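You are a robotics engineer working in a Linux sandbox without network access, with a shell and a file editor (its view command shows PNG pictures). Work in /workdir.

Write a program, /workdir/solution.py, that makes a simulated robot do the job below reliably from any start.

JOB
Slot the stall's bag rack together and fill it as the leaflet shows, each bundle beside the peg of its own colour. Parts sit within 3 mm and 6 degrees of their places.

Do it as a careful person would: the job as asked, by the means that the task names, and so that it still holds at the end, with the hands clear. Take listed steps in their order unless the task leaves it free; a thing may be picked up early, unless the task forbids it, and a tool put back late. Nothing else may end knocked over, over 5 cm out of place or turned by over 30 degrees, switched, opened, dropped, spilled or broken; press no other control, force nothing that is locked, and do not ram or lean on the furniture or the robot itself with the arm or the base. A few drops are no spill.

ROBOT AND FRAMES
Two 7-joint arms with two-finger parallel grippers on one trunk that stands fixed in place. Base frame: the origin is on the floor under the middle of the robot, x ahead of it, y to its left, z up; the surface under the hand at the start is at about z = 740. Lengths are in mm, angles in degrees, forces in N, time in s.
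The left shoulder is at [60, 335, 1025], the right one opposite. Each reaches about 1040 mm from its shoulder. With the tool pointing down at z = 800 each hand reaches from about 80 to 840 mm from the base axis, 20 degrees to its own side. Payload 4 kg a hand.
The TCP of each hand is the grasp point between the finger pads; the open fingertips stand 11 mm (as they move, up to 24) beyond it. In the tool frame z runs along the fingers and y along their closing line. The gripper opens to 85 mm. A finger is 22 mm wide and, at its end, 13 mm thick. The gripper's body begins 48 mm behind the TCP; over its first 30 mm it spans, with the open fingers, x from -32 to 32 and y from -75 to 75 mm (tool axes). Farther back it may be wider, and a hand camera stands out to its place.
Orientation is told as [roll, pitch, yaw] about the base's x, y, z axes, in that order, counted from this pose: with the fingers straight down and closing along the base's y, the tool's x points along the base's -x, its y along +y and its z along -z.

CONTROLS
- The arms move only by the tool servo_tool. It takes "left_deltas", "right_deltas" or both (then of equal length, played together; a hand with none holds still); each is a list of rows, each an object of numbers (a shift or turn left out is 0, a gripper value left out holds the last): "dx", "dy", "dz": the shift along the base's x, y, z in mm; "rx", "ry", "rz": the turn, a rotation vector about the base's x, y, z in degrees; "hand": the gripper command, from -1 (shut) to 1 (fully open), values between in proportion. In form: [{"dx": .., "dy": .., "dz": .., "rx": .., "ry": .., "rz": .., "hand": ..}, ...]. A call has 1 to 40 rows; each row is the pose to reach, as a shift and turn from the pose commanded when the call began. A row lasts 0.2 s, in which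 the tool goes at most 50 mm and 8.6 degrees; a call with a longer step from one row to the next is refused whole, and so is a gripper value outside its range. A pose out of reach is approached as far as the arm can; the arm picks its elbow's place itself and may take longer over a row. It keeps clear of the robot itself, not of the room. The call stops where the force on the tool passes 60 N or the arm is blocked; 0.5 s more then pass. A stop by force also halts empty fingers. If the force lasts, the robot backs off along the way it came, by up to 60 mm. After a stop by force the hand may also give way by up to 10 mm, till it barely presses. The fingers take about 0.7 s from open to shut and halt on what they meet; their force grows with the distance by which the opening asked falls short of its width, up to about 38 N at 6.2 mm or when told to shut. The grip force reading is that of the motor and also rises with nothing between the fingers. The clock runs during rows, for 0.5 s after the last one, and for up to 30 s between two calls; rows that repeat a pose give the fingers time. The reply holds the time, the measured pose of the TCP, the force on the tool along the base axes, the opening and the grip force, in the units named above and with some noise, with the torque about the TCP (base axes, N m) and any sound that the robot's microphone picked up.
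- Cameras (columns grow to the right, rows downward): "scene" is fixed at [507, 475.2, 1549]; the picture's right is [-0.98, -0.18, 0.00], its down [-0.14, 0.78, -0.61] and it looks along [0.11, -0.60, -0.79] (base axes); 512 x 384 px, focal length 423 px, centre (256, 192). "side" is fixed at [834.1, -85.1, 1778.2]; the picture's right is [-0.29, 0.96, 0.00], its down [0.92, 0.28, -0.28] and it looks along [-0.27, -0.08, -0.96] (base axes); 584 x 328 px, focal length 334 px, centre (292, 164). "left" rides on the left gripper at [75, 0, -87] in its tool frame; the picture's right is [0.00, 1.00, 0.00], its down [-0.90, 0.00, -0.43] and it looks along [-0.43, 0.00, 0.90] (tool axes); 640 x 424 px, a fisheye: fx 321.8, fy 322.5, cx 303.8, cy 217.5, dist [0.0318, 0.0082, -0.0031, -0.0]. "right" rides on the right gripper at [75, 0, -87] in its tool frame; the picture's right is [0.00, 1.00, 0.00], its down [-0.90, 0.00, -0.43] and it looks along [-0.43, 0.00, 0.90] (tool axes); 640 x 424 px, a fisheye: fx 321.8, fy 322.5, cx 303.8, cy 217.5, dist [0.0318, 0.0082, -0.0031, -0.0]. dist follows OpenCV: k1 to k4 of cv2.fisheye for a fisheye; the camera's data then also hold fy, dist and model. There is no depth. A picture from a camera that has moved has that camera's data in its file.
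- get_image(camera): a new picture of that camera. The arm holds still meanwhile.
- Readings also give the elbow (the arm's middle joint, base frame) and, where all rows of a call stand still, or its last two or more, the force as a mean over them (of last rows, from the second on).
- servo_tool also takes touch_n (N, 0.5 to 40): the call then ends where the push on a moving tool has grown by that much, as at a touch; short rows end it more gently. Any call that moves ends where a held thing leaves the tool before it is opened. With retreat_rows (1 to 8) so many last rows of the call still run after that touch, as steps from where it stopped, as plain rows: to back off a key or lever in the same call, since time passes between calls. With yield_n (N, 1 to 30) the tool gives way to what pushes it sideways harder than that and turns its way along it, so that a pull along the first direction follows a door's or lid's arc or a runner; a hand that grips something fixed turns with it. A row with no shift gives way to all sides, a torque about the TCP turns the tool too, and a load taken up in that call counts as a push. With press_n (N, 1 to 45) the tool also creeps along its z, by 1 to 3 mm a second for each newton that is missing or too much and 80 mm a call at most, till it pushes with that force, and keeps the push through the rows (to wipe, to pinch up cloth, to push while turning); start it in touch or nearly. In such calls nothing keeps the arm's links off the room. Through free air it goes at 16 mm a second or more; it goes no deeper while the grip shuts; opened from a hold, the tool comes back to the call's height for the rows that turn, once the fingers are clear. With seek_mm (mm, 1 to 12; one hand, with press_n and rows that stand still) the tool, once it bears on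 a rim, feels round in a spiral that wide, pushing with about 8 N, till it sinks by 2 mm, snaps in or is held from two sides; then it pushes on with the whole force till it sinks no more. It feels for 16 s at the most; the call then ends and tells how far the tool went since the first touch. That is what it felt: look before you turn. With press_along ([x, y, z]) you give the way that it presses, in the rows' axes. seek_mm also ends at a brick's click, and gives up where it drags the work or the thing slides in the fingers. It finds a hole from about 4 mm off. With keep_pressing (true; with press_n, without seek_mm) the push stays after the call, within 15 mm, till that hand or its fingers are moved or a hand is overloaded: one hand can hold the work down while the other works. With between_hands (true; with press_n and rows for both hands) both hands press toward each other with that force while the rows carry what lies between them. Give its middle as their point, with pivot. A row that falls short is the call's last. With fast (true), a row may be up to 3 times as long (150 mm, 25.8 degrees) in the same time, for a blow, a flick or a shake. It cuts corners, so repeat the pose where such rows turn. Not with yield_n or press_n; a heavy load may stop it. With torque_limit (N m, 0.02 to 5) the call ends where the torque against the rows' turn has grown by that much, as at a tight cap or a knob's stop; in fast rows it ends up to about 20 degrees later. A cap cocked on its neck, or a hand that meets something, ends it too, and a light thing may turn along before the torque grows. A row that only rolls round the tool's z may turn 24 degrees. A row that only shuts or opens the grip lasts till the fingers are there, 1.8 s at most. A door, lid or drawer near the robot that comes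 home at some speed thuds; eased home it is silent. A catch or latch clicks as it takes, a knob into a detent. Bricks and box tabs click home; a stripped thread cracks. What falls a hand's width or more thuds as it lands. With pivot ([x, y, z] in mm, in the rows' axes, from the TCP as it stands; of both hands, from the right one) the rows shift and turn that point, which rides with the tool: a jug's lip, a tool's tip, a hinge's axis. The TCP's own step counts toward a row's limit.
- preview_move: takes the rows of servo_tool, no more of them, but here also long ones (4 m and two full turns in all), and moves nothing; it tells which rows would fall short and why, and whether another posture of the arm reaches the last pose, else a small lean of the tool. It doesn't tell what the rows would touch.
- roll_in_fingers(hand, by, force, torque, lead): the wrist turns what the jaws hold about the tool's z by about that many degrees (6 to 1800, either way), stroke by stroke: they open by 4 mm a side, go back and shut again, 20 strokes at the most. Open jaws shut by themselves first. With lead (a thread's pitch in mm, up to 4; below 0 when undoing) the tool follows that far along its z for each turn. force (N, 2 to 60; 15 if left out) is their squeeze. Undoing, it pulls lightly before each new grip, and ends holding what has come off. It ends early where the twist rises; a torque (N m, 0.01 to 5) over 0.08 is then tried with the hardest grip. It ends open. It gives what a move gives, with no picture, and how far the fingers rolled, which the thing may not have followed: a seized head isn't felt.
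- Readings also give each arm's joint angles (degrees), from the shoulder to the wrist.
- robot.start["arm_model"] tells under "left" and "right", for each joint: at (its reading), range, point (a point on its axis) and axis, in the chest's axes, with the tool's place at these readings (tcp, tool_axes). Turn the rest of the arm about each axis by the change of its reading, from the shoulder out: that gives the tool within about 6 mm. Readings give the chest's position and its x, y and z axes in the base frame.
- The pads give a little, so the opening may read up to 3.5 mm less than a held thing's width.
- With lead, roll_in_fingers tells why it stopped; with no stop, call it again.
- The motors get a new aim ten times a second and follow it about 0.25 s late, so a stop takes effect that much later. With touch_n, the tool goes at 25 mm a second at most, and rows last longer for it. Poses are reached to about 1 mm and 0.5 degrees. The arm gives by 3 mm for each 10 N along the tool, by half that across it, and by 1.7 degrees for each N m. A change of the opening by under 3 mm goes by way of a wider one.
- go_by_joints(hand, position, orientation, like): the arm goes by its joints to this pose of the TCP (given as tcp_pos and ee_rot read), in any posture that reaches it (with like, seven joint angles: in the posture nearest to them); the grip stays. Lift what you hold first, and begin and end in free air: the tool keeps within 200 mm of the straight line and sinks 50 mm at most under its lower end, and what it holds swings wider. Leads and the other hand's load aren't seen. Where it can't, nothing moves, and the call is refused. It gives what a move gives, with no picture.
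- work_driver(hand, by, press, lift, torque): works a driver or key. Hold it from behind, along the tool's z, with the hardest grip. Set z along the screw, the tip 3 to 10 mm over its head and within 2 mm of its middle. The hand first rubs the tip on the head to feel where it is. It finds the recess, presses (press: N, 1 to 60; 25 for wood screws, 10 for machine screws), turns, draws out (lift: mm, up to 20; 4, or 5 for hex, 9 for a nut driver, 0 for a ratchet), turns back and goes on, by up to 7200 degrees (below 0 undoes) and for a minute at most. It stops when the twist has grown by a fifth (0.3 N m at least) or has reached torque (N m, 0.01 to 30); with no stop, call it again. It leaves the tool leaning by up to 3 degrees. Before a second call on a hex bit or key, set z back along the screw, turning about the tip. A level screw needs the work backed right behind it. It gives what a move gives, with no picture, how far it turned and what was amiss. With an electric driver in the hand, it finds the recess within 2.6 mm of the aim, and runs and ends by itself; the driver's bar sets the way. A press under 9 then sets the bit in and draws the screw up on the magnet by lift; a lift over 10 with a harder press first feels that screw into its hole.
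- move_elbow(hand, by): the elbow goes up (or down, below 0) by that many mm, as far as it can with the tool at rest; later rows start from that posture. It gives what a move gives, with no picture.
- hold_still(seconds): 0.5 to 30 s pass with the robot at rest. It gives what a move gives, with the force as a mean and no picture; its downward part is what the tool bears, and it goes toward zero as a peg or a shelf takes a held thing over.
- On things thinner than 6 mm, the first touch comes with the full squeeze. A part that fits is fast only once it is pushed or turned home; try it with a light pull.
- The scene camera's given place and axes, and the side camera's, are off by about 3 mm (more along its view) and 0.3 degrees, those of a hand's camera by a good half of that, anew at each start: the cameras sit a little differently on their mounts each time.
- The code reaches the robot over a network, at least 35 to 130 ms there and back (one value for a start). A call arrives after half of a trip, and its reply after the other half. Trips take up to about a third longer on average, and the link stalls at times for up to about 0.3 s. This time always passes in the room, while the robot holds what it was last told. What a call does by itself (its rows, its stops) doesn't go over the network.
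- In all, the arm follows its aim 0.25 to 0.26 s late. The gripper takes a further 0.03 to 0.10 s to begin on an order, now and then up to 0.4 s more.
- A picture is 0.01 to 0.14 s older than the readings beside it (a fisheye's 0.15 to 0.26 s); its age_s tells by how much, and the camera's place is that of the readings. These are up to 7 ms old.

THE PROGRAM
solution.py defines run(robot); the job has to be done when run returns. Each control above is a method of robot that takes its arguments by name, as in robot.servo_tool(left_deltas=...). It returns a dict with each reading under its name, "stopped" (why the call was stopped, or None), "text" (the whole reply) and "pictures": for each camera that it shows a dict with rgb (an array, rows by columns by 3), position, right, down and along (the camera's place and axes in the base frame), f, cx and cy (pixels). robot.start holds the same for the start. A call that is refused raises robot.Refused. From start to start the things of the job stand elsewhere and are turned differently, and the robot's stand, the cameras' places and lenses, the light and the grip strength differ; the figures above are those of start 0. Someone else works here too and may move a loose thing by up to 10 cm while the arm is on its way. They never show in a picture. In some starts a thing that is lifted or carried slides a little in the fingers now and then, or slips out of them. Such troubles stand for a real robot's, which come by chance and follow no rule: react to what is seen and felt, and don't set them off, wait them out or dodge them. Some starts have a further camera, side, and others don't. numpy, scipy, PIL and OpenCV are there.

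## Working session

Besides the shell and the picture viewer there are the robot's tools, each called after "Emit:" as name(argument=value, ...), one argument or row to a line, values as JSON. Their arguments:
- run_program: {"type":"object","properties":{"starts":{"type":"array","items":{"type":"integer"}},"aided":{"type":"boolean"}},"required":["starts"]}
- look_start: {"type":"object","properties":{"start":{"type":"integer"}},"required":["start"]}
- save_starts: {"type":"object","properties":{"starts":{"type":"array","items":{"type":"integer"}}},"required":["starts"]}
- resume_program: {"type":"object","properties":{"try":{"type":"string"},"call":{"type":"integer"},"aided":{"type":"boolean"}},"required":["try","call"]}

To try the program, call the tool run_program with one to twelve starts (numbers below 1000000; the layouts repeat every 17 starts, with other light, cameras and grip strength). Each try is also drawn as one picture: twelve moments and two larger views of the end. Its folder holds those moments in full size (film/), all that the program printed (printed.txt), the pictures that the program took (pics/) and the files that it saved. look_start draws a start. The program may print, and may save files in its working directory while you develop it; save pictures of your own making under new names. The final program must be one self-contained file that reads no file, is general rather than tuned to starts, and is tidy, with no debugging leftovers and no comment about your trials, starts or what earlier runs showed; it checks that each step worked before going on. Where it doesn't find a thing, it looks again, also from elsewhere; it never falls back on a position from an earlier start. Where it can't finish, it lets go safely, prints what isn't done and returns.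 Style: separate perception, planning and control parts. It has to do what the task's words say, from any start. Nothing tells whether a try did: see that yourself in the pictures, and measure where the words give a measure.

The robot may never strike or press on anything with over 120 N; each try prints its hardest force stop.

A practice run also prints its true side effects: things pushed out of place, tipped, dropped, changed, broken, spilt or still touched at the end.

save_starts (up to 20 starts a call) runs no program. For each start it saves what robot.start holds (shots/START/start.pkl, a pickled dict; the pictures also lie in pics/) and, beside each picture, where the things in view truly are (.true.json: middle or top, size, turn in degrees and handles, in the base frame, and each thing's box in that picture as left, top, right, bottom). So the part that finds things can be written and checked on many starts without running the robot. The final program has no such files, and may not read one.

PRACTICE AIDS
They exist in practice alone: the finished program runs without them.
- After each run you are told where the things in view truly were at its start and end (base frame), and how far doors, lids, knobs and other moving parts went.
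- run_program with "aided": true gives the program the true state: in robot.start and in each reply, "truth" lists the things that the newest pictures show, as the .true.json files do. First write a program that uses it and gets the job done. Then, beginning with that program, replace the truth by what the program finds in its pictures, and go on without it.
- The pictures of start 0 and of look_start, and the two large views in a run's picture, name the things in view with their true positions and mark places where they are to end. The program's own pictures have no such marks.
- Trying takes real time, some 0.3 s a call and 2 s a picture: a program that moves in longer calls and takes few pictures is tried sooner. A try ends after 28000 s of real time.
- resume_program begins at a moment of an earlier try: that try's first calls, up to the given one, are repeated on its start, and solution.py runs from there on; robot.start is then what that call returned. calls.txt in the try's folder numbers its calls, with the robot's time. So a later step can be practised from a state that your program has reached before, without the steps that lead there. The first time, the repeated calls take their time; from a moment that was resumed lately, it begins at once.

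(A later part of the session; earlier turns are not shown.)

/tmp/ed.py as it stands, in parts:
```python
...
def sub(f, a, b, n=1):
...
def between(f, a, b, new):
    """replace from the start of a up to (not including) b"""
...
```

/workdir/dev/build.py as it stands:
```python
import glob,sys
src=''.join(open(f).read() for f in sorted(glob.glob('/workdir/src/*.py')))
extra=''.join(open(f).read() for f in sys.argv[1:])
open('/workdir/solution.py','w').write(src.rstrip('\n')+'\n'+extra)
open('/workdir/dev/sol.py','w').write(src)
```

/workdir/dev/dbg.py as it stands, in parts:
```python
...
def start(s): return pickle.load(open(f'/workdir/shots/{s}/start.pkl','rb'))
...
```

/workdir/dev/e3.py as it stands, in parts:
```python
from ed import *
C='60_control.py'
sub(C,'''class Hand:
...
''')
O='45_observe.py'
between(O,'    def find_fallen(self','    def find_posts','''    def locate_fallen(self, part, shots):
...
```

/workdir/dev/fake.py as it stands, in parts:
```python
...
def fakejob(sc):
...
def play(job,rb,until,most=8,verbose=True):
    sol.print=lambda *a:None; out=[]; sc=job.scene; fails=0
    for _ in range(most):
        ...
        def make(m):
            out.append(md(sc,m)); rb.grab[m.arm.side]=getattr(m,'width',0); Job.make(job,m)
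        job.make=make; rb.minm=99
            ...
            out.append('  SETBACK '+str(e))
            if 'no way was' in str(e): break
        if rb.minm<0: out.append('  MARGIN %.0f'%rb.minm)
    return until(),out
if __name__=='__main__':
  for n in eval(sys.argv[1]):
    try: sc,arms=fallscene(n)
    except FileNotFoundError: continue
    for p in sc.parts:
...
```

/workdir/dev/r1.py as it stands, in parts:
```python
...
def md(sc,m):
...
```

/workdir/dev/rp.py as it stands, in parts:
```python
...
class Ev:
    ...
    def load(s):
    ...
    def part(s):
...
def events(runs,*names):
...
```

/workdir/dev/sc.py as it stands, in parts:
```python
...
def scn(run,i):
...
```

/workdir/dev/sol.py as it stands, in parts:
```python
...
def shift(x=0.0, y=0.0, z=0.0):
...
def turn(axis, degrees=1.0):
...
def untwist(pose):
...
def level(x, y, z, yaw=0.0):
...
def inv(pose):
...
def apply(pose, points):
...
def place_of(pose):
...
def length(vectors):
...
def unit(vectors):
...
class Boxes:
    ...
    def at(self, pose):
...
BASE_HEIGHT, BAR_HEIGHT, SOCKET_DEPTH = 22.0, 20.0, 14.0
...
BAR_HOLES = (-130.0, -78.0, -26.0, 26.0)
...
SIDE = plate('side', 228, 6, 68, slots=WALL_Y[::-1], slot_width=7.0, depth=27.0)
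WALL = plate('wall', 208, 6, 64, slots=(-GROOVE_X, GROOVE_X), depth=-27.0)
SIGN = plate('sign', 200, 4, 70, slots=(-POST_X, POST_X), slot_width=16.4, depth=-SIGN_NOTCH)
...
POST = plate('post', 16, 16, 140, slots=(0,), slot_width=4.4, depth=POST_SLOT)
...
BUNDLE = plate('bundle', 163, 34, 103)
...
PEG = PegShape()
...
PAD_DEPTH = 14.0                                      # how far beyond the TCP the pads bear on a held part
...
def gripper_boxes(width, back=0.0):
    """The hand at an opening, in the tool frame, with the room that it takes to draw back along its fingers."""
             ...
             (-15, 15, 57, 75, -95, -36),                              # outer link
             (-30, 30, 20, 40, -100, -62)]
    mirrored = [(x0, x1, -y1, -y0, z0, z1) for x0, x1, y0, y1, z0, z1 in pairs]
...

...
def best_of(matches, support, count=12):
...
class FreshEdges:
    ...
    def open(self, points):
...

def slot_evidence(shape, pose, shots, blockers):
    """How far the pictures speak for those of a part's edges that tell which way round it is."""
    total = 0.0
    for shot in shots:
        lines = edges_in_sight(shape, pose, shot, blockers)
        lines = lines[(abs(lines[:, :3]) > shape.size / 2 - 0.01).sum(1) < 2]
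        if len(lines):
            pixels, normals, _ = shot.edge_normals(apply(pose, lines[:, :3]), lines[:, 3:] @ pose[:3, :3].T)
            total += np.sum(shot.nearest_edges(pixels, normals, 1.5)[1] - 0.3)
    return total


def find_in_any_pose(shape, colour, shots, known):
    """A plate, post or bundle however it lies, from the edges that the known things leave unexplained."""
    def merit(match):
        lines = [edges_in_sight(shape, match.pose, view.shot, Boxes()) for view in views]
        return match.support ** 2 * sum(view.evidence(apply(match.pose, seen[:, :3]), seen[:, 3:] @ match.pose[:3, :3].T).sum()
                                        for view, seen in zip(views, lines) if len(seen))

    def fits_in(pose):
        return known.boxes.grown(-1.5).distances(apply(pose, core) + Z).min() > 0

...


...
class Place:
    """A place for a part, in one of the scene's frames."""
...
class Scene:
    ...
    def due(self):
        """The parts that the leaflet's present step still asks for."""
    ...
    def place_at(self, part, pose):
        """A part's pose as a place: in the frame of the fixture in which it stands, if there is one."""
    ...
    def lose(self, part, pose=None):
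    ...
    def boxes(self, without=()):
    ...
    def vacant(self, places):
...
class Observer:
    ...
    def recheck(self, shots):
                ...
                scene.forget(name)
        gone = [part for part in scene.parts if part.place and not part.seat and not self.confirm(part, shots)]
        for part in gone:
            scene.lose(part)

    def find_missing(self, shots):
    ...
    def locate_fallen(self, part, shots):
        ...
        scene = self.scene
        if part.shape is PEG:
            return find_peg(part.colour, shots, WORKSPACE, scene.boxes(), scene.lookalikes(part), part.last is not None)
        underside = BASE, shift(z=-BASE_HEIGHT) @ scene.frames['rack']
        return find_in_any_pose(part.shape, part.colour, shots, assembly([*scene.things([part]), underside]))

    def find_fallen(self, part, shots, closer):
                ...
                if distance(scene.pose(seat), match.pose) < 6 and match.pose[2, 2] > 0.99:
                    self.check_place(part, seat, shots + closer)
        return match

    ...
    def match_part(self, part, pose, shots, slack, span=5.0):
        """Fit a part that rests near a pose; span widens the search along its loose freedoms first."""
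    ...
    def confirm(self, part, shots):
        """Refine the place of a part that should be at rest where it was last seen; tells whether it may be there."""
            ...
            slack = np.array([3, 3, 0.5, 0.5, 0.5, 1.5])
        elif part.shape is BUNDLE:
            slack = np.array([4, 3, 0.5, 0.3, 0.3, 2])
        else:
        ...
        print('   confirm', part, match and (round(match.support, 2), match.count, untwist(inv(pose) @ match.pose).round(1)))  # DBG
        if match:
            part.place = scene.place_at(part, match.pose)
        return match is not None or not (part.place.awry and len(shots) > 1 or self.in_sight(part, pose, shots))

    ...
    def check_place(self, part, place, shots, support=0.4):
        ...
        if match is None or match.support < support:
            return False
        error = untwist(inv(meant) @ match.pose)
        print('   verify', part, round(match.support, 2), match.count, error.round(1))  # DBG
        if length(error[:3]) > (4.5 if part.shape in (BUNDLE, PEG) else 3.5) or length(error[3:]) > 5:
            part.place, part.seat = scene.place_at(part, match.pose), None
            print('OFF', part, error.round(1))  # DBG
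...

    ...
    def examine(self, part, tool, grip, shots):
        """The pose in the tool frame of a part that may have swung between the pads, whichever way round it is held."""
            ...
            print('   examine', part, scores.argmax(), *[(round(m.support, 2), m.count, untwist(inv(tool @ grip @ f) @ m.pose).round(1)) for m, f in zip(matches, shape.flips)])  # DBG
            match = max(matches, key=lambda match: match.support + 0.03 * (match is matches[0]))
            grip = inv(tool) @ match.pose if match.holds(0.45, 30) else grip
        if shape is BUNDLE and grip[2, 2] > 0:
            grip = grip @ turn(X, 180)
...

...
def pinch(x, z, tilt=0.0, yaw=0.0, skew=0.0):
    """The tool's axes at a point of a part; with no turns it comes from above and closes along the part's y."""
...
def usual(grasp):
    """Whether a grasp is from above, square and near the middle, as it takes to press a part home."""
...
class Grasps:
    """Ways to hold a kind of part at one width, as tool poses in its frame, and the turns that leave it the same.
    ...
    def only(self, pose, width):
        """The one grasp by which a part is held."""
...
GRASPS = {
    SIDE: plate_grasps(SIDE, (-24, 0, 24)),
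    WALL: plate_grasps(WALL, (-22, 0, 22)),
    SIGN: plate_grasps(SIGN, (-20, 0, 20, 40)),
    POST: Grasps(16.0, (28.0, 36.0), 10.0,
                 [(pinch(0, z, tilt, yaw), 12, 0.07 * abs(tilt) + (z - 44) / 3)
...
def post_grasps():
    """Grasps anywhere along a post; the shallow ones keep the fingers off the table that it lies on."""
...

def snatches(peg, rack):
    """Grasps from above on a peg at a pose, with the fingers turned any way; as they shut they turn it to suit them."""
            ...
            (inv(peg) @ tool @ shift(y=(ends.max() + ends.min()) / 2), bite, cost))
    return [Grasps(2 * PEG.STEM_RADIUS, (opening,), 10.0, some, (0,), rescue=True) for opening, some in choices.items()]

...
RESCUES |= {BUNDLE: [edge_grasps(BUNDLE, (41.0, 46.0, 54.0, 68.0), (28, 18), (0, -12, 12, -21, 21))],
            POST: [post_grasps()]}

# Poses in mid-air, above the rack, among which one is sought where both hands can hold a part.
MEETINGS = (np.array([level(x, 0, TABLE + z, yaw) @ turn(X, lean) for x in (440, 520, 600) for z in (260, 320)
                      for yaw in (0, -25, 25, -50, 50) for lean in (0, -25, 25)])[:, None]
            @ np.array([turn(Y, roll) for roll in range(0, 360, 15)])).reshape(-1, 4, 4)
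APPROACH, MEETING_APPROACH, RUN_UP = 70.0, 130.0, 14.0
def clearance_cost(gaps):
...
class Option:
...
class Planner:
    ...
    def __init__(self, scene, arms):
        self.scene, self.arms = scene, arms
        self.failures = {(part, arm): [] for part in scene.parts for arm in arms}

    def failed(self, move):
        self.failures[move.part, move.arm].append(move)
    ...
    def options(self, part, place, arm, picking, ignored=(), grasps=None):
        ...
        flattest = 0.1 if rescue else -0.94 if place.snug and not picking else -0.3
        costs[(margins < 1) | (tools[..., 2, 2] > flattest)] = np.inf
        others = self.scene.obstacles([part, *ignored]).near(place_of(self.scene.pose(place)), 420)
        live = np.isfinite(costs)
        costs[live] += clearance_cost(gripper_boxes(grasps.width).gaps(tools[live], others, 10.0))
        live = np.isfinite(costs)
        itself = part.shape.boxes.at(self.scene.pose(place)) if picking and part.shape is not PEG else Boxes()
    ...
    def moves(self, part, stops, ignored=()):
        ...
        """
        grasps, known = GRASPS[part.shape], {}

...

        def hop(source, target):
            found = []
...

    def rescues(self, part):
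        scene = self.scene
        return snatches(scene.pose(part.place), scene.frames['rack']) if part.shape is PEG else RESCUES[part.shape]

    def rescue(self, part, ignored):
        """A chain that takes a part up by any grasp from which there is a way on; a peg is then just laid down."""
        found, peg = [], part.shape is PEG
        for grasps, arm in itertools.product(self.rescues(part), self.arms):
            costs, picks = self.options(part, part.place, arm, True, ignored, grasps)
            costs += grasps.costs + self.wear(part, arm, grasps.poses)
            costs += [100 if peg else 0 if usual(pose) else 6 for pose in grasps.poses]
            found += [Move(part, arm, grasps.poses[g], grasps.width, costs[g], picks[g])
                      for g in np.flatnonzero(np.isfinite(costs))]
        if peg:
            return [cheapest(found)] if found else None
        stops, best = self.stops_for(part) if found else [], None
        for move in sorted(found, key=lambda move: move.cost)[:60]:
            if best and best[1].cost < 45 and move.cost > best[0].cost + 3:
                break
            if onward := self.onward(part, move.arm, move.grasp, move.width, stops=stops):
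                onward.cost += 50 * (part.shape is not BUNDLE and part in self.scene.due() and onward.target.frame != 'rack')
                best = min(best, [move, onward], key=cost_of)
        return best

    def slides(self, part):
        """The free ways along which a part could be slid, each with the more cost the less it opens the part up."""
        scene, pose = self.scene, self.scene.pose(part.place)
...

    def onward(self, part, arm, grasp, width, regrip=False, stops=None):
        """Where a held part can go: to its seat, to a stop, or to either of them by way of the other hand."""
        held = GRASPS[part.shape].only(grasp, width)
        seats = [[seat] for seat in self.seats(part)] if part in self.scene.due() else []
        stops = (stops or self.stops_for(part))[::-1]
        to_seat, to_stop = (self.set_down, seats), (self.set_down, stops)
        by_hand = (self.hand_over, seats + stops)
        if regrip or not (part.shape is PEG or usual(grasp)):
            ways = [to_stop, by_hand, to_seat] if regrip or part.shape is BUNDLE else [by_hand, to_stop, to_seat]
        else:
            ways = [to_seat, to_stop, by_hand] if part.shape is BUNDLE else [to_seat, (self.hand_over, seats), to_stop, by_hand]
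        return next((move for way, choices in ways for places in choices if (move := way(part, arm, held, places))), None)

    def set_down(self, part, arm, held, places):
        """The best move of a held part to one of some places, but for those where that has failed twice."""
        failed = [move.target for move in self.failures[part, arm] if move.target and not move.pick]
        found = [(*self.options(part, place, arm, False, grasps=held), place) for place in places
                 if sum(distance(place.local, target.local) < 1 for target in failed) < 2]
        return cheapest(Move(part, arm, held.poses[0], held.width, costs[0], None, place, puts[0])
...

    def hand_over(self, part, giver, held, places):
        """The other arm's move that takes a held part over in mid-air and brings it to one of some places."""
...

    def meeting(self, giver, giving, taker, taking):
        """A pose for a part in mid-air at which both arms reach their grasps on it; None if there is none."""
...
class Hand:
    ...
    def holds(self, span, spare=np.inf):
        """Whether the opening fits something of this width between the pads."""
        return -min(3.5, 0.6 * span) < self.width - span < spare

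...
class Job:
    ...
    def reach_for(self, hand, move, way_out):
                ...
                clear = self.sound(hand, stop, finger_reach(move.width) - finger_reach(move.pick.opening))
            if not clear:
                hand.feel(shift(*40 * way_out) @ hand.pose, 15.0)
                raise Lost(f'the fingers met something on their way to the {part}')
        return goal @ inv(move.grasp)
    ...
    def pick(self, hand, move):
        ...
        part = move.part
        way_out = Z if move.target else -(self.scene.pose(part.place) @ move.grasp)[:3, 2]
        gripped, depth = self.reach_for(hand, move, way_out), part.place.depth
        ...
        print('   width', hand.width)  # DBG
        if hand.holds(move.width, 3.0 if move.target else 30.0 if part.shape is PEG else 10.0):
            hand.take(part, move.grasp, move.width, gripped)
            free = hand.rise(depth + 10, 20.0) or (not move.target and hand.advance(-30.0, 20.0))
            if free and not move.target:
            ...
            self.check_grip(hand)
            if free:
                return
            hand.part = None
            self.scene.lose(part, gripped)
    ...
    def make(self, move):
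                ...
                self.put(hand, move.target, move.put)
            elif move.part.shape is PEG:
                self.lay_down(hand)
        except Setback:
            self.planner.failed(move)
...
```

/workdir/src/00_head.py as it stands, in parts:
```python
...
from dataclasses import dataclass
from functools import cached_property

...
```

```bash
cd /workdir/dev; cat > fl.py <<'E'
from rp import *
R18=' '.join('018_start%d'%s for s in (60,68,70,73,76,78,80))
sol.print=lambda *a,**k:None
def ev2(shape,pose,shots,bl): return np.array([slot_evidence(shape,pose@f,shots,bl) for f in shape.flips])
if __name__=='__main__':
  for e in events(sys.argv[1],'check_place','confirm','examine'):
    p=e.part()
    if p.shape in (PEG,BUNDLE): continue
    raw=e.e['args']; k=raw[0][1]
    dropped=e.e['scene']['last'][k] is not None
    if e.name=='confirm' and not dropped and (p.shape is not POST or len(raw[1][1])>1): continue
    if e.name=='check_place' and p.shape is WALL and not dropped and k>3: continue
    sc,ob,a=e.load(); p=a[0]; bl=sc.boxes([p])
    if e.name=='examine': pose=a[1]@ob.examine(*a); shots=a[3]
    elif e.name=='confirm':
        shots=a[1]; ob.confirm(*a); pose=sc.pose(p.place)
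    else:
        shots=a[2]; m=ob.match_part(p,sc.pose(a[1]),shots,np.array([3,1.9,1.9,1.9,1.9,1.9]))
        if not m: continue
        pose=m.pose
    print(e.run[-2:],e.i,e.name,p,'D' if dropped else '',len(shots),ev2(p.shape,pose,shots,bl).round(1))
E
export OMP_NUM_THREADS=1; python3 fl.py "018_start70 018_start76 018_start60" > /tmp/a.txt 2>&1 & python3 fl.py "018_start80 018_start68 018_start73 018_start78" > /tmp/b.txt 2>&1; wait; cat /tmp/a.txt /tmp/b.txt | sort -k4,4 -s | tr -s ' ' | sed 's/check_place/cp/; s/confirm/cf/' | paste - - | column -t -s$'\t'
```

```text
bash: column: command not found
```

```bash
cat /tmp/a.txt /tmp/b.txt | sort -k4,4 -s | tr -s ' ' | sed 's/check_place/cp/; s/confirm/cf/' | paste - - -d'|'
```

```text
70 511 cf post 1 [ 9.6 -4.5 0. -0.9]|70 534 cp post 2 [ 8.4 -10.8 0. -0.9]
70 536 cf post 1 [10. -1.8 -0.9 0. ]|70 568 cp post 2 [12.7 -7. 0.1 0. ]
70 783 cp post 3 [10.4 -1.2 0.1 1.2]|70 783 cp post 3 [14.7 -7.2 1.3 1.2]
76 589 cf post 1 [ 4.4 -5.1 0. -0.9]|76 612 cp post 2 [16.4 -9.4 0. -0.9]
76 614 cf post 1 [11.7 -2.3 -0.9 0. ]|76 635 cp post 2 [11.1 -4.7 -0.5 0. ]
76 814 cp post 3 [10.8 0.9 -0.2 1.6]|76 814 cp post 3 [13.7 -8. 1.3 1.2]
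80 868 cf post 1 [ 9.8 -5.2 0. -0.9]|80 913 cf post D 1 [ 8.3 4.2 -2.3 -2.3]
80 958 cf post D 1 [ 5. 4.4 -3.3 3.4]|80 1006 cf post D 1 [ 2. -0.5 3.1 -5.9]
80 1016 examine post D 2 [ 5.1 3.5 1.5 -7.3]|80 1045 cp post D 2 [ -1. -10.9 0. -0.6]
80 1048 cf post 1 [ 7.4 -2.4 -0.9 0. ]|80 1071 cp post 2 [19.2 -7.8 -0.6 0.4]
70 48 cp side 2 [37.7 4.2]|70 96 cf side D 1 [15.5 -6.9]
70 106 examine side D 2 [ 28.8 -14.8]|70 135 cp side D 2 [42.5 3.1]
76 49 cp side 2 [37.8 6.3]|76 107 cf side D 1 [17.2 -4.6]
76 154 cf side D 1 [15.9 -7.3]|76 164 examine side D 2 [ 20.6 -17.6]
76 195 cp side D 2 [30.2 4. ]|60 47 cp side 2 [42.3 3.5]
60 70 cp side 2 [45.9 5. ]|80 360 cp side 2 [48.8 6.2]
80 385 cp side 2 [35.7 4.7]|68 47 cp side 2 [59.1 -3.7]
68 74 cp side 2 [56.7 6.7]|73 49 cp side 2 [52.9 5.8]
73 73 cp side 2 [60. 4.6]|78 283 cf side D 1 [13.4 -6.9]
78 293 examine side D 2 [ 40.6 -17.9]|78 323 cp side D 2 [27.4 -4.4]
78 347 cp side 2 [37.5 5.9]|70 618 cf sign D 1 [22.1 -3.3]
70 628 examine sign D 2 [29.8 8.5]|70 661 cp sign D 2 [52.5 19.1]
70 783 cp sign D 3 [57.4 20.3]|76 686 cf sign D 1 [26.6 28.4]
76 696 examine sign D 2 [33.4 5.2]|76 714 cp sign D 2 [44.3 10.9]
76 814 cp sign D 3 [46.7 7.9]|80 1136 examine sign 2 [38.3 1.2]
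80 1153 cp sign 2 [36.2 26.5]|80 1211 examine sign 2 [41.8 8.5]
80 1228 cp sign 2 [16.2 6.1]|80 1287 examine sign 2 [33. -1.]
80 1346 cf sign D 1 [21.8 15.9]|80 1349 cf sign D 1 [20.2 10.4]
80 1400 examine sign D 2 [37.4 8.3]|70 228 cp wall 2 [ 3.3 -4.1]
70 266 cf wall D 1 [ 1.9 -0.6]|70 287 cp wall D 2 [ 2.7 -4.1]
70 317 cp wall 2 [ 0. -4.2]|76 220 cp wall 2 [ 3.5 -4.5]
76 322 cp wall 2 [ 2.6 -4.2]|60 166 cp wall 2 [ 3.4 -3.9]
60 188 cp wall 2 [ 3.3 -2.2]|60 216 cf wall D 1 [-2.7 -3.8]
60 254 cf wall D 1 [ 2.9 -1.3]|60 264 examine wall D 2 [ 7.6 -5. ]
60 294 cp wall D 2 [ 0. -2.3]|80 488 cf wall D 1 [5.7 4.2]
80 498 examine wall D 2 [ 3. -4.6]|80 519 cp wall D 2 [ 4.6 -1.9]
80 545 cp wall 2 [ 0. -2.2]|80 571 cp wall 2 [ 0. -2.4]
68 130 cp wall 2 [ 0. -4.2]|68 179 cf wall D 1 [ 6.8 -1.4]
68 226 cf wall D 1 [ 3.3 -1.6]|68 236 examine wall D 2 [2.7 0. ]
68 271 cp wall D 2 [ 3. -1.4]|68 348 cf wall D 1 [ 3.2 -2.1]
68 396 cf wall D 1 [ 3. -2.7]|68 405 examine wall D 1 [ 2. -2.4]
68 435 cp wall D 2 [ 0. -1.]|73 142 cp wall 2 [ 0. -6.6]
73 216 cf wall D 1 [ 0. -0.4]|73 267 cf wall D 1 [5.5 4.6]
73 277 examine wall D 2 [ 6.8 -3.6]|73 299 cp wall D 2 [3.2 1.2]
78 452 cp wall 2 [ 1.3 -0.6]|78 482 cp wall 2 [ 2. -1.2]
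```

```bash
cd /workdir/dev; cat ed.py; cat r4.py; cat > x2.py <<'E'
from ed import *
# --- way round
between('37_fallen','def slot_evidence','def find_in_any_pose','''def slot_evidence(shape, pose, shots, blockers):
    """How far the pictures speak for those of a part's edges that tell which way round it is."""
    total = 0.0
    for shot in shots:
        lines = edges_in_sight(shape, pose, shot, blockers)
        lines = lines[(abs(lines[:, :3]) > shape.size / 2 - 0.01).sum(1) < 2]
        if len(lines):
            pixels, normals, _ = shot.edge_normals(apply(pose, lines[:, :3]), lines[:, 3:] @ pose[:3, :3].T)
            total += np.sum(shot.nearest_edges(pixels, normals, 1.5)[1] - 0.3)
    return total


def right_way_round(shape, poses, shots, blockers, trust):
    """Of a part's poses, one for each way round, the one that its slots speak for; the first has a head start."""
    scores = [slot_evidence(shape, pose, shots, blockers) + trust * (pose is poses[0]) for pose in poses]
    print('   way round', np.round(scores, 1))  # DBG
    return poses[np.argmax(scores)]


''')
sub('45_observe','''            match = max(matches, key=lambda match: match.support + 0.03 * (match is matches[0]))
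            grip = inv(tool) @ match.pose if match.holds(0.45, 30) else grip
''','''            if best := best_of(matches, 0.45, 30):
                poses = [match.pose if match.support > best.support - 0.15 else best.pose @ inv(shape.flips[matches.index(best)]) @ flip
                         for match, flip in zip(matches, shape.flips)]
                grip = inv(tool) @ right_way_round(shape, poses, shots, blockers, 1.5)
''')
E
grep -n "def best_of" -A6 ../src/*.py; grep -n "^@dataclass" -A1 ../src/30_vision.py
```

```text
import sys
def sub(f, a, b, n=1):
    p='/workdir/src/'+f.removesuffix('.py')+'.py'; s=open(p).read()
    assert s.count(a)>=1, (f, a)
    assert n!=1 or s.count(a)==1, ('many', f, a)
    open(p,'w').write(s.replace(a,b))
def between(f, a, b, new):
    """replace from the start of a up to (not including) b"""
    p='/workdir/src/'+f.removesuffix('.py')+'.py'; s=open(p).read()
    i=s.index(a); j=s.index(b,i+1) if b else len(s)
    open(p,'w').write(s[:i]+new+s[j:])
from fake import *
def layscene(s):
    L=pickle.load(open(f'lay{s}.pkl','rb')); sc=Scene()
    sc.frames.update(rack=L['rack'],bar=L['bar'],leaflet=L['leaf'])
    P=np.array([place_of(p) for n,p in L['PL']]); sc.frames['stand']=level((P[:,0].max()+P[:,0].min())/2,np.median(P[:,1]),740,90)
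    for n,shp in {'side':SIDE,'wall':WALL,'sign':SIGN}.items():
        for part,p in zip(sc.all(shp),[p for k,p in L['PL'] if k==n]): part.place=sc.place_at(part,p)
    for part,p in zip(sc.all(POST),L['posts']): part.place=sc.place_at(part,p)
    for part in sc.all(PEG): part.place=sc.place_at(part,L['pegs'][part.colour])
    for part in sc.all(BUNDLE): part.place=sc.place_at(part,L['B'][part.colour])
    sc.table=L['table']; return sc
if __name__=='__main__':
  for s in eval(sys.argv[1]):
    sc=layscene(s); job,rb=fakejob(sc); t0=time.time(); aw=[str(p) for p in sc.parts if p.place.awry]
    ok,out=play(job,rb,lambda:not sc.due(),45)
    print(s,ok,len(out),'t',round(rb.t),'cpu',round(time.time()-t0),aw); 
    for o in out:
        if 'rack' not in o and '> bar' not in o: print('     ',o[:140])
../src/35_find.py:77:def best_of(matches, support, count=12):
../src/35_find.py-78-    return max((match for match in matches if match.holds(support, count)), key=lambda match: match.support,
../src/35_find.py-79-               default=None)
../src/35_find.py-80-
../src/35_find.py-81-
../src/35_find.py-82-def find_base(shots, area, blockers=Boxes()):
../src/35_find.py-83-    """The rack's frame, from the base's dark grooves and holes."""
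146:@dataclass
147-class Match:
```

```bash
cd /workdir/dev; cat > x2.py <<'E'
from ed import *
# --- way round
sub('37_fallen','def find_in_any_pose','''def way_round(shape, pose, shots, blockers, trust):
    """The flip of a part's pose that its slots speak for; leaving the pose as it is has a head start."""
    scores = [slot_evidence(shape, pose @ flip, shots, blockers) for flip in shape.flips]
    print('   way round', np.round(scores, 1))  # DBG
    scores[0] += trust
    return shape.flips[np.argmax(scores)]


def find_in_any_pose''')
sub('45_observe','''            match = max(matches, key=lambda match: match.support + 0.03 * (match is matches[0]))
            grip = inv(tool) @ match.pose if match.holds(0.45, 30) else grip
''','''            match, flip = max(zip(matches, shape.flips), key=lambda pair: pair[0].support)
            if match.holds(0.45, 30):
                pose = match.pose @ inv(flip)
                grip = inv(tool) @ pose @ way_round(shape, pose, shots, blockers, 1.5)
''')
sub('45_observe','''            return False
        error = untwist(inv(meant) @ match.pose)
''','''            return False
        if part.last is not None and part.shape in (SIDE, POST, SIGN):
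            match.pose = match.pose @ way_round(part.shape, match.pose, shots, scene.boxes([part]), -3 if part.shape is POST else 5)
        error = untwist(inv(meant) @ match.pose)
''')
sub('45_observe','''        gone = [part for part in scene.parts if part.place and not part.seat and not self.confirm(part, shots)]
        for part in gone:
            scene.lose(part)
''','''        loose = [part for part in scene.parts if part.place and (not part.seat or part.shape in (POST, SIGN))]
        for part in [part for part in loose if not self.confirm(part, shots)]:
            scene.lose(part)
''')
sub('45_observe','''        if match:
            part.place = scene.place_at(part, match.pose)
        return match is not None or''','''        if match and not part.seat:
            part.place = scene.place_at(part, match.pose)
        return match is not None or''')
sub('20_shapes','''             (-30, 30, 20, 40, -100, -62)]''','''             (-30, 30, 20, 40, -100, -62),                             # the palm's flank
             (-26, 26, 38, 45, -130, -95)]''')
# --- pegs by the stem
sub('55_plan','''def snatches(peg, rack):''','''def peg_grasps(width, openings, choices):
    """Grasps on a peg from any side, each given by its height along the peg, its tilt, its bite and its cost."""
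    return Grasps(width, openings, 7.0, [(pinch(0, z, side * tilt), bite, cost) for z, tilt, bite, cost in choices
                                         for side in (1, -1)], range(0, 360, 15), rescue=True)


def by_stem(part, grasp):
    return part.shape is PEG and apply(grasp, PAD_DEPTH * Z)[2] < -PEG.HALF


def snatches(peg, rack):''')
sub('55_plan','''    return [Grasps(2 * PEG.STEM_RADIUS, (opening,), 10.0, some, (0,), rescue=True) for opening, some in choices.items()]''',
'''    return [Grasps(0.0, (opening,), 10.0, some, (0,), rescue=True) for opening, some in choices.items()]''')
sub('55_plan','''            POST: [post_grasps()]}
''','''            POST: [post_grasps()]}
STEM_GRASPS = peg_grasps(8.0, (18.0, 26.0), ((-24, 90, 8, 0), (-27, 75, 7, 3), (-25, 105, 7, 1), (-25, 120, 6, 1),
                                             (-23, 150, 5, 1), (-22, 180, 8, 0), (-22, 180, 5, 2)))
RESCUES[PEG] = [STEM_GRASPS, peg_grasps(19.0, (26.0, 32.0), ((5, 90, 8, 0), (1, 90, 8, 1), (10, 90, 8, 2), (4, 75, 5.5, 1),
                                                            (3, 60, 3.5, 2), (3, 105, 5.5, 2), (4, 30, 5, 2), (4, 0, 9, 0)))]
''')
between('55_plan','    def rescues(self, part):','    def slides(self, part):','''    def rescues(self, part):
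        """The grasps for a fallen part; those with no width leave it unknown how the part is then held."""
        scene = self.scene
        return RESCUES[part.shape] + (snatches(scene.pose(part.place), scene.frames['rack']) if part.shape is PEG else [])

    def rescue(self, part, ignored):
        """A chain that takes a part up by any grasp from which there is a way on, or else snatches it."""
        found = []
        for grasps, arm in itertools.product(self.rescues(part), self.arms):
            costs, picks = self.options(part, part.place, arm, True, ignored, grasps)
            costs += grasps.costs + self.wear(part, arm, grasps.poses)
            costs += [100 if not grasps.width else 0 if usual(pose) else 6 for pose in grasps.poses]
            found += [Move(part, arm, grasps.poses[g], grasps.width, costs[g], picks[g])
                      for g in np.flatnonzero(np.isfinite(costs))]
        stops, best = self.stops_for(part) if found else [], None
        for move in sorted((move for move in found if move.width), key=lambda move: move.cost)[:60]:
            if best and best[1].cost < 60 and move.cost > best[0].cost + 3:
                break
            if onward := self.onward(part, move.arm, move.grasp, move.width, stops=stops):
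                to_rack = not onward.target or onward.target.frame == 'rack'
                onward.cost += 50 * (part.shape not in (BUNDLE, PEG) and part in self.scene.due() and not to_rack)
                best = min(best, [move, onward], key=cost_of)
        snatch = cheapest(move for move in found if not move.width)
        return min(best, snatch and [snatch, snatch], key=cost_of)

''')
between('55_plan','    def onward(self, part','    def set_down(','''    def onward(self, part, arm, grasp, width, regrip=False, stops=None):
        """Where a held part can go: to its seat, to a stop, or to either of them by way of the other hand."""
        held = GRASPS[part.shape].only(grasp, width)
        seats = [[seat] for seat in self.seats(part)] if part in self.scene.due() else []
        stops = (stops or self.stops_for(part))[::-1]
        to_seat, to_stop = (self.set_down, seats), (self.set_down, stops)
        by_hand = (self.hand_over, seats + stops)
        if by_stem(part, grasp):
            ways = [by_hand]
        elif part.shape is PEG:
            ways = [to_seat, to_stop][::-1 if regrip else 1] + [(self.lend, seats + stops)]
        elif regrip or not usual(grasp):
            ways = [to_stop, by_hand, to_seat] if regrip or part.shape is BUNDLE else [by_hand, to_stop, to_seat]
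        else:
            ways = [to_seat, to_stop, by_hand] if part.shape is BUNDLE else [to_seat, (self.hand_over, seats), to_stop, by_hand]
        return next((move for way, choices in ways for places in choices if (move := way(part, arm, held, places))), None)

''')
between('55_plan','    def hand_over(self, part','    def meeting(','''    def other(self, arm):
        return self.arms[arm is self.arms[0]]

    def takings(self, part, giver, held, grasps, extra):
        """The other arm's best ways to take a held part over in mid-air, as moves and the numbers of their grasps."""
        taker, opening = self.other(giver), grasps.openings[-1]
        giving = (gripper_boxes(held.width) + gripper_boxes(held.width + held.play, APPROACH)).at(held.poses[0])
        costs = np.tile(extra + grasps.costs + self.wear(part, taker, grasps.poses), len(grasps.symmetries))
        tools, live = (grasps.symmetries[:, None] @ grasps.poses).reshape(-1, 4, 4), np.isfinite(costs)
        gaps = np.minimum(gripper_boxes(opening, MEETING_APPROACH).gaps(tools[live], giving, 30.0),
                          gripper_boxes(opening).gaps(tools[live] @ shift(z=-MEETING_APPROACH), giving, 80.0) - 40)
        costs[live] += clearance_cost((gaps - 5) / 2.5) + 3 * abs(tools[live, :3, 1] @ held.poses[0, :3, 1])
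        for index in np.argsort(costs)[:8]:
            if np.isfinite(costs[index]) and (pose := self.meeting(giver, held.poses[0], taker, tools[index])) is not None:
                turned, g = divmod(index, len(grasps.poses))
                yield Move(part, taker, grasps.poses[g], grasps.width, costs[index] + 22,
                           Option(pose @ grasps.symmetries[turned], opening, 0.0), offer=pose @ held.poses[0]), g

    def hand_over(self, part, giver, held, places):
        """The other arm's move that takes a held part over and brings it to one of some places."""
        found = [self.options(part, place, self.other(giver), False) for place in places]
        put_costs = np.array([costs for costs, _ in found])
        for move, g in self.takings(part, giver, held, GRASPS[part.shape], put_costs.min(0)) if places else ():
            best = put_costs[:, g].argmin()
            move.target, move.put = places[best], found[best][1][g]
            return move
        return None

    def lend(self, peg, giver, held, places):
        """The other arm's move that holds a peg by its stem, so that the giver can take it anew to one of some places."""
        for move, _ in self.takings(peg, giver, held, STEM_GRASPS, 0):
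            back = self.hand_over(peg, move.arm, STEM_GRASPS.only(move.grasp, move.width), places)
            move.cost += back.cost if back else np.inf
            return cheapest([move])
        return None

''')
between('55_plan','''        if part.shape is PEG:
            on_base =''','''        if part.shape is BUNDLE:
            on_base''','''        if part.shape is PEG:
            return [scene.vacant([Place('bar', shift(x, 0, PEG.HALF), SOCKET_DEPTH, True) for x in BAR_HOLES])]
''')
sub('55_plan','''        costs[(margins < 1) | (tools[..., 2, 2] > flattest)] = np.inf
''','''        costs[(margins < 1) | (tools[..., 2, 2] > flattest)] = np.inf
        for pose in self.blocked if rescue else ():
            costs[(length(place_of(tools - pose)) < 15) & (length((tools - pose)[..., :3, 2]) < 0.2)
                  & (abs(tools[..., :3, 1] @ pose[:3, 1]) > 0.95)] = np.inf
''')
sub('55_plan','''for part in scene.parts for arm in arms}
''','''for part in scene.parts for arm in arms}
        self.blocked = []             # tool poses on the way to which the hand has met something
''')
sub('70_job','''            if not clear:
''','''            if not clear:
                self.planner.blocked.append(goal)
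''')
sub('70_job','''-(self.scene.pose(part.place) @ move.grasp)[:3, 2]''','''-(self.scene.frames[part.place.frame] @ move.pick.local @ move.grasp)[:3, 2]''')
sub('70_job','''        if hand.holds(move.width, 3.0 if move.target else 30.0 if part.shape is PEG else 10.0):
            hand.take(part, move.grasp, move.width, gripped)
''','''        fits = hand.holds(move.width, 3.0 if move.target or part.shape is PEG else 10.0)
        if fits or part.shape is PEG and hand.width > 5:
            hand.take(part, move.grasp, move.width if fits else 2 * PEG.STEM_RADIUS, gripped)
''')
sub('70_job','''            if free:
                return
''','''            if free:
                return None if fits else self.lay_down(hand)
''')
sub('70_job','''            elif move.part.shape is PEG:
                self.lay_down(hand)
''','')
sub('60_control','''        return -min(3.5, 0.6 * span) < self.width - span < spare''','''        return span > 0 and -min(3.5, 0.6 * span) < self.width - span < spare''')
E
python3 x2.py; python3 build.py; cat > pg.py <<'E'
from sc import *
from fake import *
C=[('018_start60',449,'orange peg'),('018_start60',486,'orange peg'),('018_start68',760,'red peg'),('018_start73',521,'purple peg'),('018_start73',592,'red peg'),('018_start78',635,'red peg'),('018_start78',673,'red peg'),('018_start80',782,'green peg')]
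for k in eval(sys.argv[1]):
    run,i,name=C[k]; sc,arms=scn(run,i); p=part(sc,name); job,rb=fakejob(sc); t0=time.time(); print(k,place_of(sc.pose(p.place)).round(),sc.pose(p.place)[:3,2].round(1))
    try: ok,out=play(job,rb,lambda:p.seat or not p.place and not p.held,most=6)
    except Exception: traceback.print_exc(); continue
    print('  ',p,ok,'t',round(rb.t),'cpu',round(time.time()-t0)); print('\n'.join('    '+o[:150] for o in out))
E
export OMP_NUM_THREADS=1; python3 pg.py "[0,1,2,3]" > /tmp/a.txt 2>&1 &  python3 pg.py "[4,5,6,7]" > /tmp/b.txt 2>&1; wait; cat /tmp/a.txt /tmp/b.txt
```

```text
0 [ 543. -180.  749.] [-0.7 -0.8 -0. ]
   orange peg False t 82 cpu 11
    orange peg right w0 c109 pad[-3  2 -1] z[ 1. -0.  0.] y[ 0.   0.8 -0.6] lean 0 o40
      SETBACK the orange peg could not be lifted
    orange peg right w0 c113 pad[-3  2 -1] z[ 1. -0.  0.] y[ 0.   0.8 -0.6] lean 0 o40
      SETBACK the orange peg could not be lifted
    orange peg left w0 c116 pad[-8  0 -3] z[1.  0.2 0.2] y[-0.  -0.8  0.6] lean 15 o40
      SETBACK the orange peg could not be lifted
    orange peg right w0 c117 pad[-3  2 -1] z[ 1. -0.  0.] y[ 0.   0.8 -0.6] lean 0 o40
      SETBACK the orange peg could not be lifted
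    orange peg right w0 c120 pad[-8  3  0] z[ 1.  -0.2 -0.2] y[ 0.   0.8 -0.6] lean 15 o40
      SETBACK the orange peg could not be lifted
    orange peg left w0 c120 pad[-8  0 -3] z[1.  0.2 0.2] y[-0.  -0.8  0.6] lean 15 o40
      SETBACK the orange peg could not be lifted
1 [ 740. -325.  749.] [-0.8  0.6  0. ]
   orange peg True t 93 cpu 66
    orange peg right w19 c10 pad[-2  0  5] z[ 1.  0. -0.] y[0. 1. 0.] lean 0 o32
    orange peg left w8 c53 pad[ -3   0 -27] z[0.9 0.  0.5] y[0. 1. 0.] OFFER [ 588.  -18. 1054.] z[-0.   0.7 -0.7] take z[ 0.1 -0.7 -0.7]
    orange peg right w19 c26 pad[0 0 5] z[ 0.2  0.  -1. ] y[0. 1. 0.] OFFER [ 600.   27. 1054.] z[ 0.2 -0.9 -0.5] take z[ 0.2  0.9 -0.4] -> rack[122. -72.
2 [ 712. -521.  749.] [1. 0. 0.]
   red peg True t 86 cpu 37
    red peg right w19 c11 pad[2 0 5] z[-1.  0. -0.] y[0. 1. 0.] lean 0 o32
    red peg left w8 c53 pad[ -3   0 -27] z[0.9 0.  0.5] y[0. 1. 0.] OFFER [590. -18. 991.] z[ 0.2  0.7 -0.7] take z[ 0.3 -0.7 -0.6]
    red peg right w19 c26 pad[0 0 5] z[ 0.2  0.  -1. ] y[0. 1. 0.] OFFER [601.  27. 994.] z[-0.1 -0.9 -0.5] take z[-0.1  0.9 -0.5] -> rack[122.  72.  10.]
3 [ 419. -116.  749.] [0.5 0.9 0. ]
   purple peg True t 17 cpu 3
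    purple peg right w0 c26 pad[-23   2  -6] z[1.  0.2 0.2] y[ 0.  -0.7  0.7]
      SETBACK the purple peg had to be slid along
4 [ 438. -132.  749.] [0.8 0.6 0. ]
   red peg False t 94 cpu 16
    purple peg right w0 c25 pad[-21   4  -7] z[ 1. -0. -0.] y[ 0.  -1.   0.3]
      SETBACK the purple peg had to be slid along
    red peg right w0 c109 pad[-3  2 -3] z[ 1.  0. -0.] y[ 0.  -0.6  0.8] lean 0 o44
      SETBACK the red peg could not be lifted
    red peg left w0 c113 pad[-8  4 -2] z[ 1.  -0.2 -0.2] y[-0.   0.6 -0.8] lean 15 o44
      SETBACK the red peg could not be lifted
    red peg right w0 c113 pad[-3  2 -3] z[ 1.  0. -0.] y[-0.   0.6 -0.8] lean 0 o44
      SETBACK the red peg could not be lifted
    red peg left w0 c117 pad[-8  4 -2] z[ 1.  -0.2 -0.2] y[-0.   0.6 -0.8] lean 15 o44
      SETBACK the red peg could not be lifted
    red peg right w0 c117 pad[-3  2 -3] z[ 1.  0. -0.] y[ 0.  -0.6  0.8] lean 0 o44
      SETBACK the red peg could not be lifted
5 [ 492. -132.  750.] [ 1.   0.1 -0. ]
   red peg False t 86 cpu 12
    red peg right w0 c109 pad[-3  0 -7] z[ 1. -0.  0.] y[-0.  -0.1  1. ] lean 0 o44
      SETBACK the red peg could not be lifted
    red peg right w0 c113 pad[-3  0 -7] z[ 1. -0.  0.] y[-0.  -0.1  1. ] lean 0 o44
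      SETBACK the red peg could not be lifted
    red peg left w0 c114 pad[-8  3 -7] z[ 1.  -0.3 -0. ] y[ 0.   0.1 -1. ] lean 15 o44
      SETBACK the red peg could not be lifted
    red peg right w0 c117 pad[-3  0 -7] z[ 1. -0.  0.] y[-0.  -0.1  1. ] lean 0 o44
      SETBACK the red peg could not be lifted
    red peg left w0 c117 pad[-3  3 -7] z[ 1. -0.  0.] y[-0.  -0.1  1. ] lean 0 o44
      SETBACK the red peg could not be lifted
    red peg right w0 c118 pad[-7  1 -7] z[0.9 0.5 0. ] y[ 0.   0.1 -1. ] lean 30 o44
      SETBACK the red peg could not be lifted
6 [ 749. -258.  750.] [ 0.1 -1.  -0. ]
   red peg True t 71 cpu 4
    red peg right w8 c13 pad[ -2   0 -24] z[ 1.  0. -0.] y[0. 1. 0.] lean 0 o18
    red peg left w19 c41 pad[-5  0  6] z[-0.  0. -1.] y[0. 1. 0.] OFFER [ 600.  -23. 1053.] z[ 0.   0.7 -0.7] take z[ 0.  -0.7 -0.7] -> rack[122.  72.  10
7 [ 741. -461.  749.] [ 0.8 -0.6 -0. ]
   green peg True t 91 cpu 18
    green peg right w19 c12 pad[2 0 5] z[-1.  0. -0.] y[0. 1. 0.] lean 0 o32
    green peg left w8 c54 pad[ -3   0 -27] z[0.9 0.  0.5] y[0. 1. 0.] OFFER [ 444.  -21. 1005.] z[ 0.3  0.2 -0.9] take z[-0.3 -0.9 -0.3]
    green peg right w19 c26 pad[0 0 5] z[-0.2  0.  -1. ] y[0. 1. 0.] OFFER [ 604.   27. 1056.] z[ 0.2 -0.9 -0.5] take z[ 0.2  0.9 -0.5] -> rack[122.  24. 
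```

```bash
cd /workdir/dev; cat > x3.py <<'E'
from ed import *
sub('55_plan','''        snatch = cheapest(move for move in found if not move.width)
        return min(best, snatch and [snatch, snatch], key=cost_of)
''','''        snatch = cheapest(move for move in found if not move.width)
        return best or (snatch and [snatch])
''')
sub('55_plan','''        stops, best = self.stops_for(part) if found else [], None
''','''        places, best = found and self.destinations(part), None
''')
sub('55_plan','move.width, stops=stops):','move.width, places=places):')
sub('55_plan','''    def onward(self, part, arm, grasp, width, regrip=False, stops=None):''','''    def destinations(self, part):
        """The seats and the stops that a held part may be taken to, as lists of places, best first."""
        return [[seat] for seat in self.seats(part) if part in self.scene.due()], self.stops_for(part)[::-1]

    def onward(self, part, arm, grasp, width, regrip=False, places=None):''')
sub('55_plan','''        seats = [[seat] for seat in self.seats(part)] if part in self.scene.due() else []
        stops = (stops or self.stops_for(part))[::-1]
''','''        seats, stops = places or self.destinations(part)
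''')
between('55_plan','''        grasps, known = GRASPS[part.shape], {}''','''        def hop(''','''        grasps = GRASPS[part.shape]

        @cache
        def at(place, arm, picking):
            return self.options(part, place, arm, picking, ignored)

''')
sub('55_plan','''    def hand_over(self, part, giver, held, places):
        """The other arm's move that takes a held part over and brings it to one of some places."""
        found = [self.options(part, place, self.other(giver), False) for place in places]
''','''    @lru_cache(64)
    def puts(self, part, place, arm):
        return self.options(part, place, arm, False)

    def hand_over(self, part, giver, held, places):
        """The other arm's move that takes a held part over and brings it to one of some places."""
        found = [self.puts(part, place, self.other(giver)) for place in places]
''')
E
python3 x3.py; head -18 ../src/00_head.py; sed -i 's/^from functools import cached_property/from functools import cache, cached_property, lru_cache/' ../src/00_head.py
python3 - <<'E'
s=open('/workdir/dev/fake.py').read()
s=s.replace("rb.grab[m.arm.side]=getattr(m,'width',0);","rb.grab[m.arm.side]=m.width or 19*(m.slide is None);")
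s=s.replace("""            if 'no way was' in str(e): break
""","""            if 'no way was' in str(e): break
            for p in sc.parts:
                if p.shape is PEG and not p.place and not p.held and p.last is not None:
                    a=p.last[:3,2]; P=level(*p.last[:2,3],749.5,np.degrees(np.arctan2(a[1],a[0])))@turn(Y,90)
                    if 'slid' in str(e): P=shift(*-14*unit(M[-1].slide)*(not M[-1].drag))@P
                    p.place=sc.place_at(p,P)
""").replace("out=[]; sc=job.scene","out=[]; M=[]; sc=job.scene").replace("out.append(md(sc,m));","out.append(md(sc,m)); M.append(m);")
open('/workdir/dev/fake.py','w').write(s)
E
python3 build.py; export OMP_NUM_THREADS=1; python3 r4.py "[1,4,6,7,10]" > /tmp/a.txt 2>&1 &  python3 r4.py "[11,12,14,16,13]" > /tmp/b.txt 2>&1; wait; cat /tmp/a.txt /tmp/b.txt | cut -c1-125
```

```text
"""Assemble the stall's bag rack as its leaflet shows, and fill it.

The leaflet's steps: two slotted sides into the base's grooves, five cross walls onto them, four pegs into
the base, two posts, the sign into the posts, and each bundle beside the peg of its colour.

Lengths are in mm and angles in degrees; a pose is a 4 x 4 matrix in the robot's base frame.
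"""
import contextlib
import copy
import itertools
from dataclasses import dataclass
from functools import cached_property

import cv2
import numpy as np
from scipy import ndimage
from scipy.spatial.transform import Rotation

1 True 22 t 734 cpu 59 []
      purple bundle right w34 c3 pad[40  0 32] z[ 0.  0. -1.] y[0. 1. 0.] lean 0 o54 -> table[ 760. -380.  792.]
      orange peg right w19 c10 pad[2 0 5] z[-1.  0. -0.] y[0. 1. 0.] lean 0 o26
      orange peg left w8 c52 pad[ -3   0 -27] z[0.9 0.  0.5] y[0. 1. 0.] OFFER [590. -18. 991.] z[ 0.2  0.7 -0.7] take z[ 0.3
4 True 29 t 942 cpu 81 []
      red bundle right w34 c1 pad[ 0  0 32] z[ 0.  0. -1.] y[0. 1. 0.] lean 0 o46 -> table[ 730. -410.  792.]
      orange bundle left w34 c0 pad[ 0  0 32] z[ 0.  0. -1.] y[0. 1. 0.] lean 0 o68 -> table[580. 470. 792.]
      purple peg right w8 c10 pad[  2   0 -24] z[-1.  0. -0.] y[0. 1. 0.] lean 0 o26
      green peg right w0 c108 pad[-3  0 -4] z[ 1.  0. -0.] y[-0. -1. -0.] lean 0 o28
        SETBACK the green peg had to be laid down
      green peg right w8 c10 pad[  2   0 -24] z[-1.  0. -0.] y[0. 1. 0.] lean 0 o26
      green bundle right w34 c14 pad[ 0 -1 32] z[ 0.  -0.4 -0.9] y[ 0.   0.9 -0.4] lean 21 o68
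      green bundle right w34 c0 pad[ 0 -1 32] z[ 0.  -0.4 -0.9] y[ 0.   0.9 -0.4] -> table[ 580. -240.  792.]
6 True 25 t 811 cpu 84 []
      purple peg right w0 c108 pad[-3  0 -1] z[ 1.  0. -0.] y[-0.  1. -0.] lean 0 o28
        SETBACK the purple peg had to be laid down
      purple peg right w19 c14 pad[-2  0  5] z[ 1.  0. -0.] y[0. 1. 0.] lean 0 o32
      purple peg left w8 c52 pad[ -3   0 -27] z[0.9 0.  0.5] y[0. 1. 0.] OFFER [ 588.  -18. 1054.] z[-0.   0.7 -0.7] take z[ 
      side left w6 c2 pad[ 0  0 22] z[ 0.  0. -1.] y[0. 1. 0.] lean 0 o24
      side left w6 c10 pad[50  0 31] z[-0.4  0.  -0.9] y[-0. -1.  0.] lean 25 o24
7 True 22 t 785 cpu 116 []
      red bundle right w34 c8 pad[ 0  0 38] z[ 0.  0. -1.] y[0. 1. 0.] lean 0 o46 -> table[ 700. -480.  792.]
      purple peg right w19 c10 pad[2 0 5] z[-1.  0. -0.] y[0. 1. 0.] lean 0 o32
      purple peg left w8 c53 pad[  3   0 -27] z[-0.9  0.   0.5] y[0. 1. 0.] OFFER [ 437.  -15. 1044.] z[-0.2  0.9 -0.3] take 
10 True 26 t 915 cpu 107 []
      red bundle left w34 c0 pad[ 0  0 32] z[ 0.  0. -1.] y[0. 1. 0.] lean 0 o68 -> table[520. 470. 792.]
      orange bundle right w34 c0 pad[ 0  0 32] z[ 0.  0. -1.] y[0. 1. 0.] lean 0 o68 -> table[ 610. -420.  792.]
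      red peg right w8 c7 pad[  3   0 -27] z[-0.9  0.   0.5] y[0. 1. 0.] lean 13 o26
      purple peg left w19 c52 pad[-2  0  1] z[ 1.  0. -0.] y[0. 1. 0.] lean 0 o26
      purple peg right w8 c66 pad[  0   0 -27] z[0. 0. 1.] y[0. 1. 0.] OFFER [ 520.   21. 1052.] z[-0.  -0.7 -0.7] take z[-0.
11 True 23 t 733 cpu 45 []
      red peg right w0 c109 pad[-3  0 -6] z[ 1.  0. -0.] y[-0. -1. -0.] lean 0 o28
        SETBACK the red peg had to be laid down
      red peg right w19 c12 pad[2 0 5] z[-1.  0. -0.] y[0. 1. 0.] lean 0 o32
      red peg left w8 c52 pad[ -3   0 -27] z[0.9 0.  0.5] y[0. 1. 0.] OFFER [590. -18. 991.] z[ 0.2  0.7 -0.7] take z[ 0.3 -0
12 True 24 t 787 cpu 121 []
      purple peg right w19 c12 pad[2 0 5] z[-1.  0. -0.] y[0. 1. 0.] lean 0 o26
      purple peg left w8 c53 pad[  3   0 -27] z[-0.9  0.   0.5] y[0. 1. 0.] OFFER [ 437.  -15. 1044.] z[-0.2  0.9 -0.3] take 
      red peg right w19 c14 pad[-4  0  2] z[1.  0.  0.3] y[0. 1. 0.] lean 15 o32
      red peg left w8 c68 pad[ -2   0 -27] z[0.5 0.  0.9] y[0. 1. 0.] OFFER [598. -20. 989.] z[-0.1  0.8 -0.6] take z[-0.1 -0
14 True 26 t 854 cpu 123 []
      red peg right w19 c11 pad[2 0 5] z[-1.  0. -0.] y[0. 1. 0.] lean 11 o32
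      red peg left w8 c52 pad[  3   0 -27] z[-0.9  0.   0.5] y[0. 1. 0.] OFFER [ 437.  -15. 1044.] z[-0.2  0.9 -0.3] take z[ 
      purple peg right w0 c107 pad[-3  0 -3] z[ 1. -0.  0.] y[-0. -1.  0.] lean 0 o28
        SETBACK the purple peg had to be laid down
      purple peg right w19 c10 pad[2 0 5] z[-1.  0. -0.] y[0. 1. 0.] lean 0 o32
      purple peg left w8 c53 pad[ -3   0 -27] z[0.9 0.  0.5] y[0. 1. 0.] OFFER [ 444.  -21. 1005.] z[ 0.3  0.2 -0.9] take z[-
16 True 26 t 822 cpu 62 []
      red bundle right w34 c6 pad[ 0  0 38] z[ 0.  0. -1.] y[0. 1. 0.] lean 0 o54 -> table[ 610. -480.  792.]
      orange bundle right w34 c0 pad[ 0  0 32] z[ 0.  0. -1.] y[0. 1. 0.] lean 0 o68 -> table[ 500. -410.  792.]
      orange peg right w0 c111 pad[-3  0 -4] z[ 1. -0. -0.] y[ 0. -1.  0.] lean 0 o28
        SETBACK the orange peg had to be laid down
      orange peg right w19 c10 pad[2 0 5] z[-1.  0. -0.] y[0. 1. 0.] lean 0 o32
      orange peg left w8 c54 pad[ -3   0 -27] z[0.9 0.  0.5] y[0. 1. 0.] OFFER [590. -18. 991.] z[ 0.2  0.7 -0.7] take z[ 0.3
13 True 18 t 631 cpu 45 []
```

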